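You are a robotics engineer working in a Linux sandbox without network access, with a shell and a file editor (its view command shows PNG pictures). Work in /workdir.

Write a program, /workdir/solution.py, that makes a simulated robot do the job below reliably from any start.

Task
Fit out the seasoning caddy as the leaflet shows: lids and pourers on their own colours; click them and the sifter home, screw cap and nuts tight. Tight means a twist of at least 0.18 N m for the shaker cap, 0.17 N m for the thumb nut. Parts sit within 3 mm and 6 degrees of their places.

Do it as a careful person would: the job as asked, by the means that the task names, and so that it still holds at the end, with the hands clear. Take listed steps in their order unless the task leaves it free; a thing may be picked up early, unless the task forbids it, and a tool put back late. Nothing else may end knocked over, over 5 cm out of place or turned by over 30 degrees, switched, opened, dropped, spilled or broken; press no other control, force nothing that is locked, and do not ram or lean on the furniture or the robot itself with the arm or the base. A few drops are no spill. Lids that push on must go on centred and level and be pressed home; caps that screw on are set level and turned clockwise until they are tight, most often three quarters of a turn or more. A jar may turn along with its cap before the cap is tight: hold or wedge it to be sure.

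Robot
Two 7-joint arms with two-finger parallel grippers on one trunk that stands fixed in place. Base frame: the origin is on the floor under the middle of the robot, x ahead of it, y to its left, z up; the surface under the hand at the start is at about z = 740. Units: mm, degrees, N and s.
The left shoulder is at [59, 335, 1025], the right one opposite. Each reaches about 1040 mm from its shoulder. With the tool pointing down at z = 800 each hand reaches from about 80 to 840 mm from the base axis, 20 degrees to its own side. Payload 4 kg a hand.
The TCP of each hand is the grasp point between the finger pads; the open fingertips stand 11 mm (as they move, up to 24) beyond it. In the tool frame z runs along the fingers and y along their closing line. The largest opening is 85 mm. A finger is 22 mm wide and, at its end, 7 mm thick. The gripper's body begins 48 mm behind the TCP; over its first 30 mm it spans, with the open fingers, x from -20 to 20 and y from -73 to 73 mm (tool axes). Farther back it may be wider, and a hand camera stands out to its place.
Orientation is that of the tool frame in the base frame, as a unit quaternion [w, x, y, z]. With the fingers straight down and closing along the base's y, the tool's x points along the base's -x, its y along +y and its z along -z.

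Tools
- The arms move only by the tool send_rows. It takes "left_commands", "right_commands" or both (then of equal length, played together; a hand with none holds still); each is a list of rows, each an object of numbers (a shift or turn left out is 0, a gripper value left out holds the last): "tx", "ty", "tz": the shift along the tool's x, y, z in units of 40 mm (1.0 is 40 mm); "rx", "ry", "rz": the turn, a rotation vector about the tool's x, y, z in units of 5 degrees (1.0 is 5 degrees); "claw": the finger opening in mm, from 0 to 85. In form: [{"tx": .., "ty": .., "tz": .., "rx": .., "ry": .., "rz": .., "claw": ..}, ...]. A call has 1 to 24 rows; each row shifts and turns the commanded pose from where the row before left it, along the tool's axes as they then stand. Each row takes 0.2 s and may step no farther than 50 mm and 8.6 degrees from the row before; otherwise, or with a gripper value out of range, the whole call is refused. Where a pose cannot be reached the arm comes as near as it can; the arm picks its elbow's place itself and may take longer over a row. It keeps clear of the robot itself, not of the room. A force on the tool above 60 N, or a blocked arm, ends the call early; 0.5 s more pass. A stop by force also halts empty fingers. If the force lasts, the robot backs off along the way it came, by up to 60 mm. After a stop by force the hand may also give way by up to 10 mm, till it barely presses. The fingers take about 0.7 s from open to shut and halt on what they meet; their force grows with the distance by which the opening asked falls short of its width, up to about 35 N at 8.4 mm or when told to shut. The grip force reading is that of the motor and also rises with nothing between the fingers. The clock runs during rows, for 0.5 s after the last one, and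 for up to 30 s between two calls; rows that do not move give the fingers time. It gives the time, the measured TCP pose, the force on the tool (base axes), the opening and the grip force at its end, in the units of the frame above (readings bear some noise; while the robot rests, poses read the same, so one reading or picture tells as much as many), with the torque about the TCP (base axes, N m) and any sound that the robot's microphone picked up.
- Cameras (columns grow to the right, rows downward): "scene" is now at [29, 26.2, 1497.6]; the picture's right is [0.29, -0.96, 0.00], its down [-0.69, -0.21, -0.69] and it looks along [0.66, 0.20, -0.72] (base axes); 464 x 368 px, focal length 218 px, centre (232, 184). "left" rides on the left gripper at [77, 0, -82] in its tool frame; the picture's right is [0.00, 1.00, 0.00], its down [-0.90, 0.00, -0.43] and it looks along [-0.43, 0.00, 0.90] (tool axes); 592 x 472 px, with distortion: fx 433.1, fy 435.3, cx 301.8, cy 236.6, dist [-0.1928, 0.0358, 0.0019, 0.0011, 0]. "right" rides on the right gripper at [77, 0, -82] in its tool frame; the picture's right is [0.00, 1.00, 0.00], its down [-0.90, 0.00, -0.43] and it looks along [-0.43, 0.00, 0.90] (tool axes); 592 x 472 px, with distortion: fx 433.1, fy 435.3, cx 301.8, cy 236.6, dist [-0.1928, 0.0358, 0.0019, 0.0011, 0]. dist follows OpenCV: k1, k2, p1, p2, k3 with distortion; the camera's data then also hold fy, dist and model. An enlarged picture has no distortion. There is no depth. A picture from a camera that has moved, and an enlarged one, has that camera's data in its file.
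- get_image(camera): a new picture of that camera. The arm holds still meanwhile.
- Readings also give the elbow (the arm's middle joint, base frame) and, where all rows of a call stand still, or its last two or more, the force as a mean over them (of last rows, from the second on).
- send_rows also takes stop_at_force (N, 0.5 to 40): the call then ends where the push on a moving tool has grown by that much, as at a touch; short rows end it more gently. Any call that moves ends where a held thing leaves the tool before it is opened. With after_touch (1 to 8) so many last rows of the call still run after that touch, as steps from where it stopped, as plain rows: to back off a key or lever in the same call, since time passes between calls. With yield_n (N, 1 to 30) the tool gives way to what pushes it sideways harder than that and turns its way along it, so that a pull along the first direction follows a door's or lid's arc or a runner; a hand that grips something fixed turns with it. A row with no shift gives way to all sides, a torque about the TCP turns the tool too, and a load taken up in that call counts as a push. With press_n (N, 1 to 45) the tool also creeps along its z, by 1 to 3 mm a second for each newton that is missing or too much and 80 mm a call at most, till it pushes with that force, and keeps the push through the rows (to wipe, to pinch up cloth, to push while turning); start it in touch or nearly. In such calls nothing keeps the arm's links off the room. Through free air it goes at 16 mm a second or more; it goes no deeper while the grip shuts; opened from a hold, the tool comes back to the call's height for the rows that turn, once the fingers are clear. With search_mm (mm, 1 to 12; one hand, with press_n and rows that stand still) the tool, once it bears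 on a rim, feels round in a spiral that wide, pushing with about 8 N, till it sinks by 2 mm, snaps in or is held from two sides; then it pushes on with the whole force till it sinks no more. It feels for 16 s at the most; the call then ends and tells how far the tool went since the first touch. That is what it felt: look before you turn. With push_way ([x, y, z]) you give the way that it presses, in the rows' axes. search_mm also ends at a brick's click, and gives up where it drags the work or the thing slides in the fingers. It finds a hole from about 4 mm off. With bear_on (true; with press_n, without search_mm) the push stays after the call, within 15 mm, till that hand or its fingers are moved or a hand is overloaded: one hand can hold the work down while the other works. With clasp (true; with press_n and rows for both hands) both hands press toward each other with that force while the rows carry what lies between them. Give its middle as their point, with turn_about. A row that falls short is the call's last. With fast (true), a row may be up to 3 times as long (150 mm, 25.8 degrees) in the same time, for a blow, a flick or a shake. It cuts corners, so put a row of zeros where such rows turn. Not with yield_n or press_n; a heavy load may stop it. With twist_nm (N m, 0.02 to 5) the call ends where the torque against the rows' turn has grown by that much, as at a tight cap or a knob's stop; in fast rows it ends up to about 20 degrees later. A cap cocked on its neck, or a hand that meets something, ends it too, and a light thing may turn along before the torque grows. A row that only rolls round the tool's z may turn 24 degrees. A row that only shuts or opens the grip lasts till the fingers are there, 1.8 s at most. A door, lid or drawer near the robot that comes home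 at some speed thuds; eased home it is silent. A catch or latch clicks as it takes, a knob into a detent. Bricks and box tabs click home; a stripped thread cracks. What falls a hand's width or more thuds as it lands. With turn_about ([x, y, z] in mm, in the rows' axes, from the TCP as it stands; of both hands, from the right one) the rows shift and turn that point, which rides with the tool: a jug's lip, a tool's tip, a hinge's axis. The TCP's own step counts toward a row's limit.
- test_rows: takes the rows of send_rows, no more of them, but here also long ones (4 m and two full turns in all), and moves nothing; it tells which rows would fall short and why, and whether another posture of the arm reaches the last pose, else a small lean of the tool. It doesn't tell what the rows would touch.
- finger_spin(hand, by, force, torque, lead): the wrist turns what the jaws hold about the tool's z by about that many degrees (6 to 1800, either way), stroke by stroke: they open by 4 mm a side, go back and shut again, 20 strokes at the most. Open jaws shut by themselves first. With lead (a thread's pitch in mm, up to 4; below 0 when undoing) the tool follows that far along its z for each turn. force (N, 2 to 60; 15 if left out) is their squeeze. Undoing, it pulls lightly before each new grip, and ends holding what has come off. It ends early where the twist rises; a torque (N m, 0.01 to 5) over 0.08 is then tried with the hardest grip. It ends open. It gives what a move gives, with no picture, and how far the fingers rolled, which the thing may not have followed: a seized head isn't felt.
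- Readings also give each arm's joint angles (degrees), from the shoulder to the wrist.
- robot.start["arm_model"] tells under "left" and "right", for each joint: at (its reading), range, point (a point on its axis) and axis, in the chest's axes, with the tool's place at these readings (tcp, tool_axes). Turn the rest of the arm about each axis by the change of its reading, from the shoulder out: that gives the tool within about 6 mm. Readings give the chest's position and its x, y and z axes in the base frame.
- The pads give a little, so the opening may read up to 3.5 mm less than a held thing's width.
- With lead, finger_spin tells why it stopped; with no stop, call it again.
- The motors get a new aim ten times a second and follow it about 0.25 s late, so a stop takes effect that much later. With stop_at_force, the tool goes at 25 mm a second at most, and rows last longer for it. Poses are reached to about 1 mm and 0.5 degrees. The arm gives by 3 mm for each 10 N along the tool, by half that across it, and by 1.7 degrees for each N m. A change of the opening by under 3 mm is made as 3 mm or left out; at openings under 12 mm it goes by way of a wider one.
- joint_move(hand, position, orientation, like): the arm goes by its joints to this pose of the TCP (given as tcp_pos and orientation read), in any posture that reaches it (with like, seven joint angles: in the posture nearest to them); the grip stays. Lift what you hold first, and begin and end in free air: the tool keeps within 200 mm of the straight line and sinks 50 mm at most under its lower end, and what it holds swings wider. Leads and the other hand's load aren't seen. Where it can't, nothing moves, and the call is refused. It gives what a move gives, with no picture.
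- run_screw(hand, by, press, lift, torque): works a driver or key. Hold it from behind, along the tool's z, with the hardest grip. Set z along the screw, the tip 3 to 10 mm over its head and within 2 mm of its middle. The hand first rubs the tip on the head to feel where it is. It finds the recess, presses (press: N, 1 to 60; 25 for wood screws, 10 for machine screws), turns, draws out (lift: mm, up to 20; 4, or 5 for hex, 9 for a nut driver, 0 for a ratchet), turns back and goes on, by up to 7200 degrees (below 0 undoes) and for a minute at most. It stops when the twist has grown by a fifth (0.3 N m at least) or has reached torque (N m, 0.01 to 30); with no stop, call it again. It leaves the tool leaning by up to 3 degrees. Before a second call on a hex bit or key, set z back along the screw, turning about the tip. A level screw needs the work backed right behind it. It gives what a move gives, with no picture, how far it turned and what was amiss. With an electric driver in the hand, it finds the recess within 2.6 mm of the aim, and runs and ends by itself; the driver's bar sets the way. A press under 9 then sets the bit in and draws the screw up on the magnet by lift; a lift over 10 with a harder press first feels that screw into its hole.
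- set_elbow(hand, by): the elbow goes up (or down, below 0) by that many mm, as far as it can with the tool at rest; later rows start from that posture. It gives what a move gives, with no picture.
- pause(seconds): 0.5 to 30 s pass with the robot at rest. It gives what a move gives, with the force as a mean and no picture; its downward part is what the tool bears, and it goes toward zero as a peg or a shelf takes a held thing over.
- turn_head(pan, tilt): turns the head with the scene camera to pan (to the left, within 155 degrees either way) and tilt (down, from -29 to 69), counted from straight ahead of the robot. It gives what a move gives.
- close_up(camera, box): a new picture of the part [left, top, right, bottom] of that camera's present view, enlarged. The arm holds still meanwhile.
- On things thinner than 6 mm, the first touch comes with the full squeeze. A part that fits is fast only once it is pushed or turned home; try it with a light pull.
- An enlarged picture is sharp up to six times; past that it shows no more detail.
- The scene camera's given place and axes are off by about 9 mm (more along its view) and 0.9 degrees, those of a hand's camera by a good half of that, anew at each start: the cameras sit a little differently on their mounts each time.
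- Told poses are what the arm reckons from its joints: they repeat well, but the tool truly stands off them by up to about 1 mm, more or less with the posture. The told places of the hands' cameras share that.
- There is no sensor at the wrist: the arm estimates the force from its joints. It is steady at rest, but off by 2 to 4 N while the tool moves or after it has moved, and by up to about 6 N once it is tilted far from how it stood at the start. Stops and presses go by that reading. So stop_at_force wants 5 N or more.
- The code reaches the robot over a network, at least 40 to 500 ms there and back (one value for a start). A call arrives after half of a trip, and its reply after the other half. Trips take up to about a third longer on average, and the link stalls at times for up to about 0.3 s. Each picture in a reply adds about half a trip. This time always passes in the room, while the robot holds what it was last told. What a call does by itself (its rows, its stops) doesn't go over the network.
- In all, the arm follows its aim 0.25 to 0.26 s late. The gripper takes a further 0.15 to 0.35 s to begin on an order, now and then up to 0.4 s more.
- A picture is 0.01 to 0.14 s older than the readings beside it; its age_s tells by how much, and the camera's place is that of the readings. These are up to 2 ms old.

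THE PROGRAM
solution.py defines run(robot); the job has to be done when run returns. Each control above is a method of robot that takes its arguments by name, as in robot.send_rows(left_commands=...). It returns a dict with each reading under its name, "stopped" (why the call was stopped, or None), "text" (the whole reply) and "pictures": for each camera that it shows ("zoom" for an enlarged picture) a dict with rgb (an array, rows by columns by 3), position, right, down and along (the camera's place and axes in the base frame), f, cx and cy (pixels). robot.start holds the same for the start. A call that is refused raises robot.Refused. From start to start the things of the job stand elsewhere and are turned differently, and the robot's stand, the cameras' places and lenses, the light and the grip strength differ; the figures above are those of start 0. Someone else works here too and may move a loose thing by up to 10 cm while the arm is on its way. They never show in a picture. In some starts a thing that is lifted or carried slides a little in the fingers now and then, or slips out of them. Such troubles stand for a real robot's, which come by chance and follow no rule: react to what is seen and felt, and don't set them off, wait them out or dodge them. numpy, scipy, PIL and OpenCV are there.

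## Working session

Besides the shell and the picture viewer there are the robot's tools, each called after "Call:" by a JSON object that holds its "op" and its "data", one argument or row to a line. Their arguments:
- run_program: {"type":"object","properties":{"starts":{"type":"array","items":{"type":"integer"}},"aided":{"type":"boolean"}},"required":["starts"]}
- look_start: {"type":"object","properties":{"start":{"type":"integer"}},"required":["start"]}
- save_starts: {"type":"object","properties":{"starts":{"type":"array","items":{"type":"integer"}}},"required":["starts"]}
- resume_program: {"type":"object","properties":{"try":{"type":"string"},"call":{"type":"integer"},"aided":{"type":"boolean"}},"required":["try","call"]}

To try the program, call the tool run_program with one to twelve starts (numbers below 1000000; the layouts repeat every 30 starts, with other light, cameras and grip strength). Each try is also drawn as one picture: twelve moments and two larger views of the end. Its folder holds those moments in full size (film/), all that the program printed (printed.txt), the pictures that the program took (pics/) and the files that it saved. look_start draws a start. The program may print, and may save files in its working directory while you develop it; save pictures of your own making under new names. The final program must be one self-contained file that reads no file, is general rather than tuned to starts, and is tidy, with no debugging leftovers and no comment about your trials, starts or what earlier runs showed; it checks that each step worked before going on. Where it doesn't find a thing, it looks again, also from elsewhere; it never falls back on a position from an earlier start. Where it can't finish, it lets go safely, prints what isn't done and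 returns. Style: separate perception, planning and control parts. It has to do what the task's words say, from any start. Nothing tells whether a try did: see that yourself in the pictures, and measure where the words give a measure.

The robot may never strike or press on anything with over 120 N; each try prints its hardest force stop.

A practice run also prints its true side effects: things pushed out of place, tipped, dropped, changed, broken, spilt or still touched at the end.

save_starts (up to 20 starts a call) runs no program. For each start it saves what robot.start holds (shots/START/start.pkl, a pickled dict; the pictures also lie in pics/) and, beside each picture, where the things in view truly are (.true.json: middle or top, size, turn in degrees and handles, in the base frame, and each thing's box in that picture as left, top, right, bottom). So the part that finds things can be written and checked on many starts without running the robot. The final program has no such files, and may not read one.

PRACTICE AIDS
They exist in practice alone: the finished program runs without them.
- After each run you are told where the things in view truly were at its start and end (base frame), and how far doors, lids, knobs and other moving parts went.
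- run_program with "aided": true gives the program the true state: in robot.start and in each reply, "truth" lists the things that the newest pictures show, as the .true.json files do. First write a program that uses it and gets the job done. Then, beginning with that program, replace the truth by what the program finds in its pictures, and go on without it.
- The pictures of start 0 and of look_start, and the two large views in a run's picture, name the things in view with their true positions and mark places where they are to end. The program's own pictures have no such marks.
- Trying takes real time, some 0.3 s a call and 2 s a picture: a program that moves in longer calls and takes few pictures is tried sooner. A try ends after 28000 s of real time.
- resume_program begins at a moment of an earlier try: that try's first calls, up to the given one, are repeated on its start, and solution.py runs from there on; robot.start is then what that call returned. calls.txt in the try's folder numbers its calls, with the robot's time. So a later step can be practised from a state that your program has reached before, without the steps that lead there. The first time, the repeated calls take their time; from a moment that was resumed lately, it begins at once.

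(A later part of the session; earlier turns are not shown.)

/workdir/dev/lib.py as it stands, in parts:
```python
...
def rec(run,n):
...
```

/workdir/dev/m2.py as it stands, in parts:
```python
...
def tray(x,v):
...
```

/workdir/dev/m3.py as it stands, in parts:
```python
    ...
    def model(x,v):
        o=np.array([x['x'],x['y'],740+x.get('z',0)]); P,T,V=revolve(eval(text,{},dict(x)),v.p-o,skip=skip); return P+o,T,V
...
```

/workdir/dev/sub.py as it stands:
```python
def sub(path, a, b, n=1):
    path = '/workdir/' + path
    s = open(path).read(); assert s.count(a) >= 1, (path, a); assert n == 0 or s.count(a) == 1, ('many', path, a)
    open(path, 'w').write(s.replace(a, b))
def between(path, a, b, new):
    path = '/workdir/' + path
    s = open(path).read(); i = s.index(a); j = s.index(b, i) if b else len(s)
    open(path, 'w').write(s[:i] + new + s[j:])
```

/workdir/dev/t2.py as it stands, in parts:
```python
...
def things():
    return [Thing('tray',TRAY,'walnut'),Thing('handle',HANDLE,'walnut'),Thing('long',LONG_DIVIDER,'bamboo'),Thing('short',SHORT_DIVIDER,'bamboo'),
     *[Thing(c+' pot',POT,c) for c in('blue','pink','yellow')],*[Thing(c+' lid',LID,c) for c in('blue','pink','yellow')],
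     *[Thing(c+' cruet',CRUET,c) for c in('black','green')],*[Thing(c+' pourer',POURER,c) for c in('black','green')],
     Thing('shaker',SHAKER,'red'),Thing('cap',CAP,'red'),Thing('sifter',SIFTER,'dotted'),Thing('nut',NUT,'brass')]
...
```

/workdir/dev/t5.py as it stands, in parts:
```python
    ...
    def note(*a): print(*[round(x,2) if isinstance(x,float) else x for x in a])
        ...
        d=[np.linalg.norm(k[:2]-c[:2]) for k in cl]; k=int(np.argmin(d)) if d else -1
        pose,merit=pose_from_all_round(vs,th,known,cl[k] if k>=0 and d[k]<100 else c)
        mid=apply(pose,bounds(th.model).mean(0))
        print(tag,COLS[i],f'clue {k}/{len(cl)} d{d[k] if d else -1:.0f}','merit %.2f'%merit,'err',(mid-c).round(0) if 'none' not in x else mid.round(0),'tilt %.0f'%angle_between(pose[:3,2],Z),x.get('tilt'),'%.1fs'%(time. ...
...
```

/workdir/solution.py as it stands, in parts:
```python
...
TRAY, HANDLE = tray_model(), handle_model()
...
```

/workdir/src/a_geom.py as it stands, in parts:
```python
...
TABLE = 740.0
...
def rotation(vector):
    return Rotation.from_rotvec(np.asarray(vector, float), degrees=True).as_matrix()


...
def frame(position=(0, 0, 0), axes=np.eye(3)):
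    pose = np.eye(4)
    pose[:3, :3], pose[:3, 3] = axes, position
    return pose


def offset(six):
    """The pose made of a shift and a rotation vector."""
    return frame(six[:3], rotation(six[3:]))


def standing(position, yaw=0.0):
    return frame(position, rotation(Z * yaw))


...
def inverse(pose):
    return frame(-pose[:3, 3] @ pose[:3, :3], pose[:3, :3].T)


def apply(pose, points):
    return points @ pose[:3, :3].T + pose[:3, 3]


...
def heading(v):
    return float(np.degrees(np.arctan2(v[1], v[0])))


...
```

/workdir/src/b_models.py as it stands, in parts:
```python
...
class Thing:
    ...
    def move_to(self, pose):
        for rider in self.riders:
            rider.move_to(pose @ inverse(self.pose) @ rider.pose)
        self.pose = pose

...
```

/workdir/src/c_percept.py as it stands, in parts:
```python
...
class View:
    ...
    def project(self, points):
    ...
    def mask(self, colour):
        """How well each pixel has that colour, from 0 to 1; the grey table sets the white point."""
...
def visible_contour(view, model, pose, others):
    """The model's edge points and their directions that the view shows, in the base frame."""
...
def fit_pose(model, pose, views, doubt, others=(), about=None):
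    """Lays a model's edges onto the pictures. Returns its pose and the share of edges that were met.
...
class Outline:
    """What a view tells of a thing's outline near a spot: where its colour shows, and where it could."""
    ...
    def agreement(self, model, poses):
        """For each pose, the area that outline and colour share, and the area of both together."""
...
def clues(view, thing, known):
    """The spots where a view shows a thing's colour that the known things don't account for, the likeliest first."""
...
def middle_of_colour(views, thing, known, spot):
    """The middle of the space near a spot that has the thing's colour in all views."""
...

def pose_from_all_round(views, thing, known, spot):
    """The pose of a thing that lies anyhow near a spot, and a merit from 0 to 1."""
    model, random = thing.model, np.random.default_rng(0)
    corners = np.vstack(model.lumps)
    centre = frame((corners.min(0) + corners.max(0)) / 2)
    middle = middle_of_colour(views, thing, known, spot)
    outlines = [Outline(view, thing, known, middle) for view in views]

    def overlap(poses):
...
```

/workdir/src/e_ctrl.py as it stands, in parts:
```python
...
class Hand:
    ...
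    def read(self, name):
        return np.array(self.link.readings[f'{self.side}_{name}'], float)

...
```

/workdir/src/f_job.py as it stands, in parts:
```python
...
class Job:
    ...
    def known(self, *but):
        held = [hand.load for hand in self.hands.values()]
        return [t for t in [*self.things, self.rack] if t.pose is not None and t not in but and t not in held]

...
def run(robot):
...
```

View /workdir/tmp/a.png

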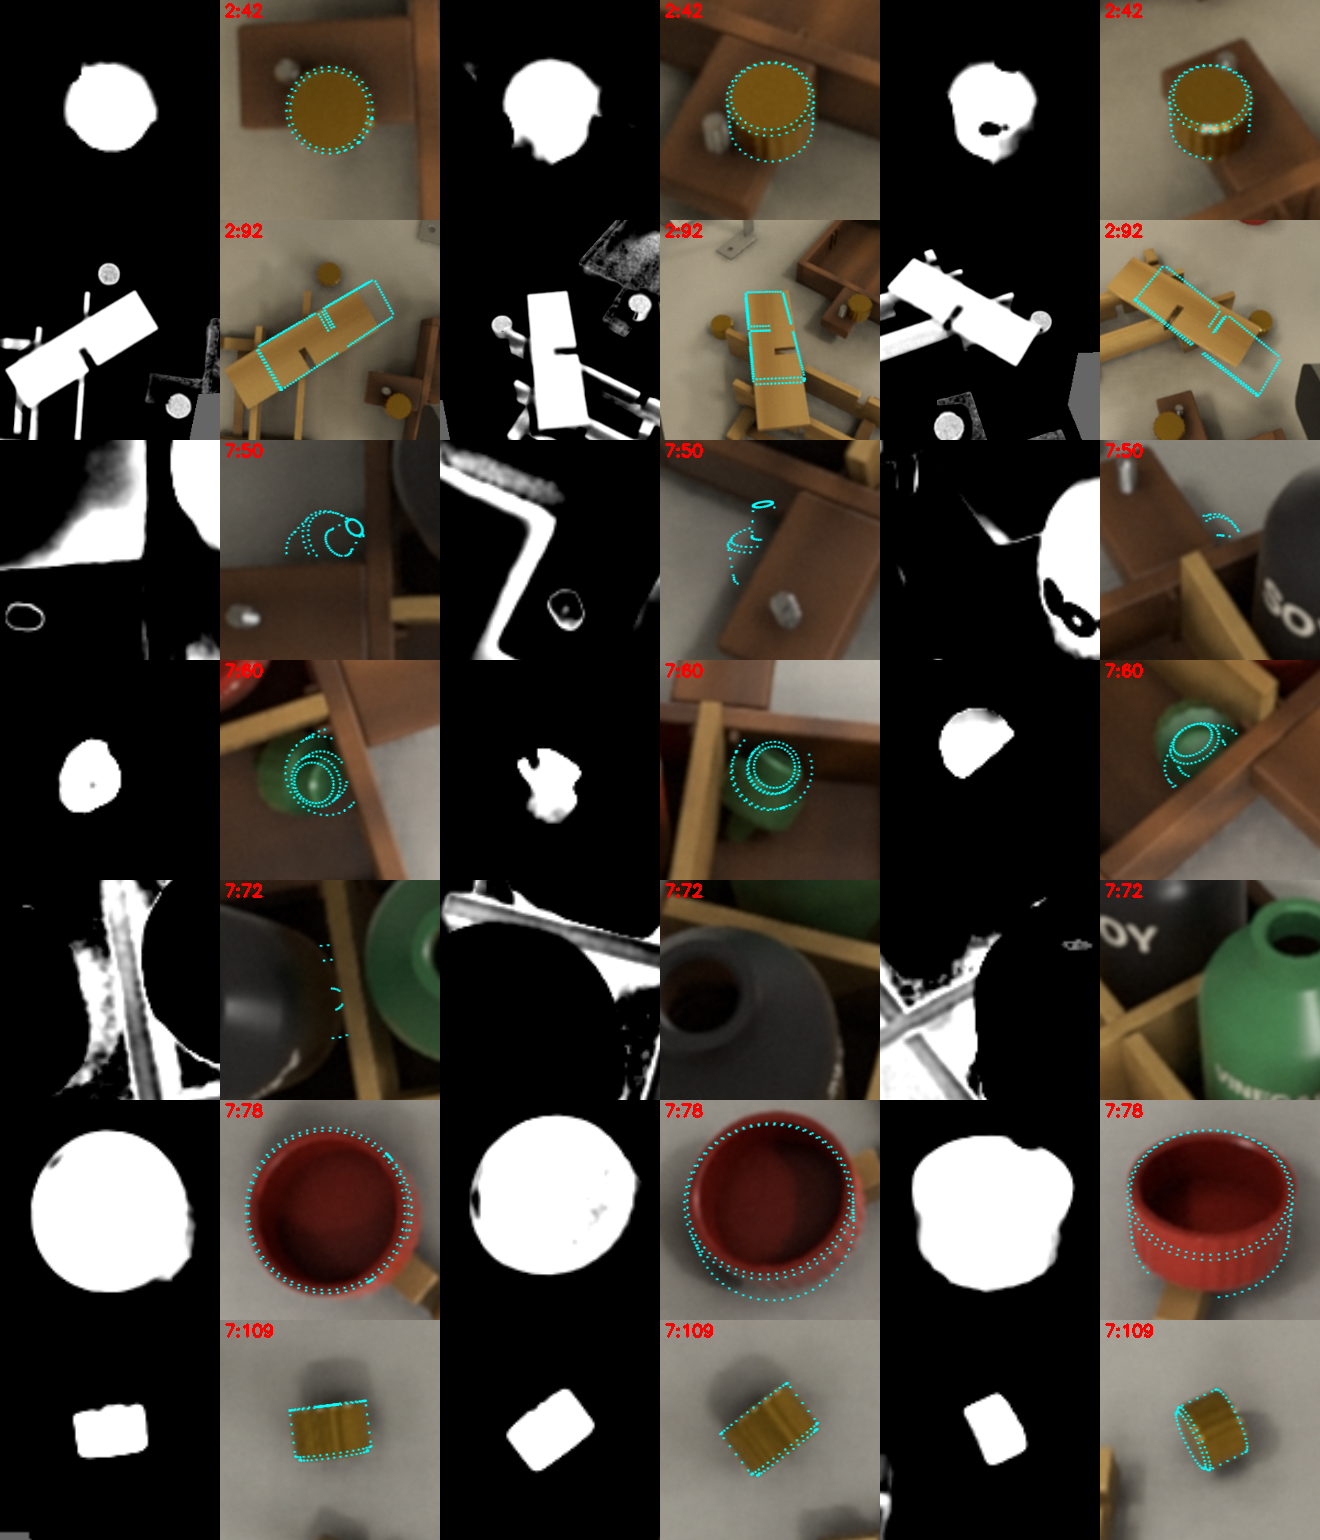

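```bash
cd /workdir; python3 - <<'E'
exec(open('dev/sub.py').read())
p='src/c_percept.py'
s=open(p).read(); s=s[:s.index('def pose_from_all_round')]
s+='''class Hunt:
    """Finds the pose of a thing that lies anyhow near a spot: by its outline in several views, then by its edges."""

    def __init__(self, views, thing, known, spot):
        self.views, self.model, self.known = views, thing.model, known
        self.corners = np.vstack(thing.model.lumps)
        self.centre = frame((self.corners.min(0) + self.corners.max(0)) / 2)
        self.middle = middle_of_colour(views, thing, known, spot)
        self.outlines = [Outline(view, thing, known, self.middle) for view in views]
        self.random = np.random.default_rng(0)

    def overlap(self, poses):
        poses = np.array(poses)
        shared, whole = np.sum([outline.agreement(self.model, poses) for outline in self.outlines], axis=0)
        sunk = TABLE - (poses[:, 2, :3] @ self.corners.T + poses[:, 2, 3:]).min(1)
        return shared / whole - 0.01 * np.maximum(sunk - 1, 0)

    def nudged(self, pose, six):
        return pose @ self.centre @ offset(six) @ inverse(self.centre)

    def first_guesses(self):
        """The few attitudes that cover the colour best and differ from each other."""
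        is_round = isinstance(self.model, Lathe)
        poses = [frame(self.middle, rotation(Z * yaw) @ rotation(X * roll)) @ inverse(self.centre)
                 for roll in range(0, 181, 30) for yaw in range(0, 360, 360 if is_round and roll % 180 == 0 else 15)]
        picked, axes = [], [2] if is_round else [0, 2]
        for index in np.argsort(-self.overlap(poses)):
            if all(np.abs(np.diag(poses[index][:3, :3].T @ other[:3, :3])[axes]).min() < 0.85 for other in picked):
                picked.append(poses[index])
        return picked[:5]

    def climb(self, pose):
        """A random search for the best overlap nearby."""
        scale = (4, 4, 5, 12, 12, 0) if isinstance(self.model, Lathe) else (14, 5, 5, 12, 7, 7)
        for spread in np.geomspace(1.1, 0.15, 9):
            steps = self.random.normal(size=(36, 6)) * spread * scale
            scores = self.overlap([self.nudged(pose, step) for step in steps])
            best = steps[np.argsort(-scores)]
            poses = [self.nudged(pose, step) for step in (0 * best[0], best[0], best[:6].mean(0), 2 * best[:6].mean(0))]
            pose = poses[np.argmax(self.overlap(poses))]
        return pose

    def candidates(self):
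        """Rough poses, with those that have the same outline."""
        rough = [self.climb(pose) for pose in self.first_guesses()]
        rough = [rough[index] for index in np.argsort(-self.overlap(rough))[:3]]
        if self.model is HANDLE:
            level = standing((rough[0] @ self.centre)[:3, 3], heading(rough[0][:3, 0])) @ inverse(self.centre)
            rolled = [self.nudged(level, (0, 0, 0, roll, 0, 0)) for roll in range(-105, 106, 15)]
            return [pose for pose in rolled if apply(pose, HANDLE.cloud)[:, 2].min() > TABLE - 20] or rough
        return rough + [self.climb(self.nudged(pose, (0, 0, 0, 180, 0, 0))) for pose in rough]

    def best(self):
        """The likeliest pose and its merit, from 0 to 1."""
        doubt, results = (2, 2, 2, 5, 5, 0) if isinstance(self.model, Lathe) else (2.5, 2, 3, 5, 2, 2), []
        for pose in self.candidates():
            for _ in range(2):
                pose, support = fit_pose(self.model, pose, self.views, doubt, self.known, pose @ self.centre)
            count = sum(len(visible_contour(view, self.model, pose, self.known)[0]) for view in self.views)
            share = max(self.overlap([pose])[0], 0)
            results.append((count * (support - 0.25) * share ** 2, pose, support * share))
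            note('  candidate', (pose @ self.centre)[:3, 3], pose[:3, 2], count, support, share, results[-1][0])
        return max(results, key=lambda result: result[0])[1:]


def find_anyhow(views, thing, known, near):
    """The likeliest pose of a thing that may lie anyhow and anywhere in the views, and its merit."""
    spots = []
    for rank in sorted([(index + np.linalg.norm((spot - near)[:2]) / 50, *spot) for view in views
                        for index, spot in enumerate(clues(view, thing, known))]):
        if all(np.linalg.norm(rank[1:] - spot) > 25 for spot in spots):
            spots.append(np.array(rank[1:]))
    hunts = [Hunt(views, thing, known, spot) for spot in spots[:8]]
    hunts.sort(key=lambda hunt: -hunt.overlap(hunt.first_guesses()[:1])[0])
    return max((hunt.best() for hunt in hunts[:3]), key=lambda result: result[1], default=(None, 0.0))
'''
open(p,'w').write(s)
sub('dev/t5.py',"""        pose,merit=pose_from_all_round(vs,th,known,cl[k] if k>=0 and d[k]<100 else c)
""","""        tray=vs[0].things[0]; tp,_=fit_pose(TRAY,tray.pose,vs,(6,6,0,0,0,2),known[1:])
        if run[:3]=='027': tray.riders=vs[0].things[2:8]
        tray.move_to(tp)
        pose,merit=find_anyhow(vs,th,known,c+(30,30,0))
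""")
E
python3 dev/t5.py | awk '{$3="";$4="";$5="";print}' | paste - - | cut -c1-170
```

```text
2:18 black    merit 0.36 err [ 0. 0. -0.] tilt 55 54 6.4s	2:24 green    merit 0.49 err [-0. -1. 1.] tilt 88 90 4.7s
2:30 dotted    merit 0.46 err [522. -86. 746.] tilt 2 None 5.8s	2:36 brass    merit 0.54 err [710. 441. 747.] tilt 3 None 2.6s
2:42 brass    merit 0.56 err [596. 354. 783.] tilt 1 None 4.7s	2:48 red    merit 0.57 err [761. 601. 751.] tilt 1 None 1.7s
2:54 blue    merit 0.49 err [ 0. -0. -0.] tilt 0 0 2.3s	2:60 pink    merit 0.52 err [-0. 0. 0.] tilt 0 0 2.4s
2:66 yellow    merit 0.45 err [-61. 13. -0.] tilt 0 0 4.2s	2:72 pink    merit 0.53 err [-0. -1. 1.] tilt 90 90 2.9s
2:80 green    merit 0.47 err [ 0. -0. 1.] tilt 64 63 2.4s	2:86 black    merit 0.28 err [0. 1. 1.] tilt 89 90 6.7s
2:92 bamboo    merit 0.56 err [-0. -1. 1.] tilt 89 90 5.0s	9:18 bamboo    merit 0.65 err [-0. -0. 0.] tilt 90 90 2.6s
9:24 walnut    merit 0.54 err [ 0. -0. 0.] tilt 0 0 16.4s	9:30 red    merit 0.43 err [ 0. 0. -1.] tilt 90 90 2.1s
9:36 black    merit 0.56 err [-0. -0. -1.] tilt 1 0 5.1s	10:18 bamboo    merit 0.56 err [-0. 0. 2.] tilt 91 85 2.3s
10:24 walnut    merit 0.43 err [ 0. 1. -0.] tilt 0 0 15.6s	10:30 bamboo    merit 0.59 err [-1. 1. 0.] tilt 87 87 4.8s
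10:36 red    merit 0.50 err [ 1. -0. -1.] tilt 90 90 2.0s	10:42 black    merit 0.25 err [-1. 3. -0.] tilt 38 90 5.0s
11:18 bamboo    merit 0.59 err [-1. 1. 2.] tilt 90 90 2.5s	11:24 walnut    merit 0.38 err [-1. 2. 2.] tilt 92 92 5.6s
11:30 bamboo    merit 0.64 err [-1. 0. 2.] tilt 90 90 4.9s	11:36 red    merit 0.55 err [-1. 1. -1.] tilt 92 90 2.1s
11:42 black    merit 0.44 err [-1. 1. 2.] tilt 54 54 5.2s	7:50 black    merit 0.12 err [42. 51. -6.] tilt 69 90 6.2s
7:60 green    merit 0.24 err [ -5. -10. -2.] tilt 161 129 2.0s	7:66 dotted    merit 0.38 err [562. 195. 754.] tilt 170 None 5.9s
7:72 brass    merit 0.55 err [591. 138. 754.] tilt 176 None 5.0s	7:78 red    merit 0.52 err [567. 567. 759.] tilt 159 None 1.7s
7:84 blue    merit 0.62 err [ 0. -0. 1.] tilt 1 0 2.4s	7:90 pink    merit 0.58 err [ 1. -1. 2.] tilt 24 24 4.4s
7:96 yellow    merit 0.50 err [-0. -1. -1.] tilt 140 141 4.6s	7:103 pink    merit 0.70 err [ 1. -1. 1.] tilt 70 70 4.6s
7:109 brass    merit 0.52 err [702. 518. 753.] tilt 90 None 1.4s	
```

View /workdir/tmp/a.png

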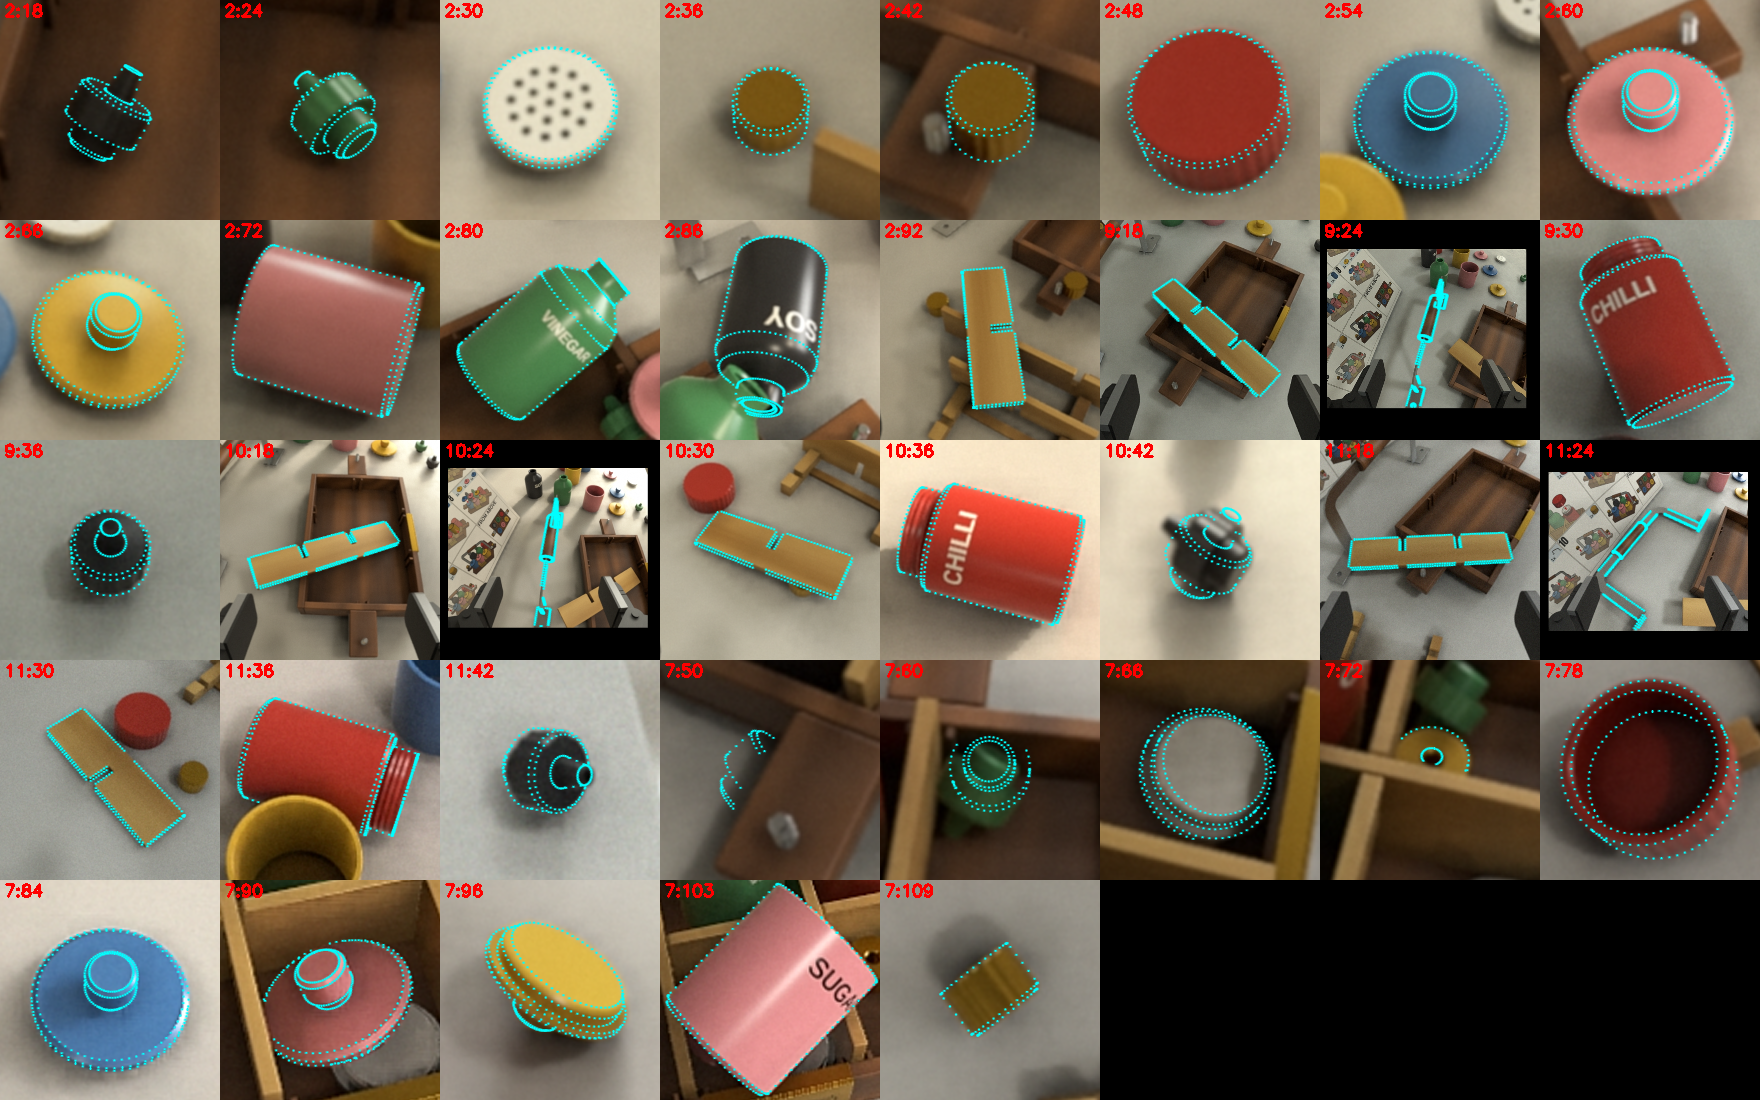

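```bash
cd /workdir; cat > dev/t6.py <<'E'
exec(open('/workdir/dev/lib.py').read())
ims=[]
for run,n,c,col in (('027_start7',50,(601,274,759),'black'),('027_start7',60,(588,111,758),'green'),('025_start2',18,(651,226,761),'black')):
    for k in range(4):
        v=rec(run,n+k); u=v.project(np.array(c,float)); s=55; M=np.array([[100/s,0,100-u[0]*100/s],[0,100/s,100-u[1]*100/s]])
        ims.append(cv2.warpAffine(np.clip(v.rgb[...,::-1]*2.0,0,255).astype(np.uint8),M,(200,200),flags=cv2.INTER_CUBIC))
        ims.append(cv2.cvtColor(cv2.warpAffine((v.mask(col)*255).astype(np.uint8),M,(200,200)),cv2.COLOR_GRAY2BGR))
        x,y=u.astype(int); print(n+k,[round(float(a[y,x]),2) for a in v.hsv],[round(float(a[y+22,x]),2) for a in v.hsv])
cv2.imwrite('tmp/a.png',np.vstack([np.hstack(ims[i:i+8]) for i in range(0,len(ims),8)]))
E
python3 dev/t6.py
```

```text
50 [27.83, 0.09, 0.2] [20.57, 0.29, 0.33]
51 [344.44, 0.04, 0.27] [22.78, 0.35, 0.34]
52 [25.33, 0.21, 0.11] [22.37, 0.44, 0.22]
53 [272.41, 0.01, 0.25] [22.28, 0.51, 0.21]
60 [123.93, 0.4, 0.48] [20.37, 0.34, 0.4]
61 [132.92, 0.46, 0.51] [28.06, 0.36, 0.34]
62 [111.85, 0.4, 0.38] [25.67, 0.58, 0.24]
63 [135.4, 0.35, 0.75] [23.37, 0.51, 0.56]
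18 [226.45, 0.12, 0.42] [25.14, 0.5, 0.56]
19 [224.6, 0.14, 0.45] [25.4, 0.5, 0.58]
20 [4.91, 0.02, 0.25] [26.36, 0.52, 0.23]
21 [211.71, 0.05, 0.2] [25.45, 0.55, 0.43]
```

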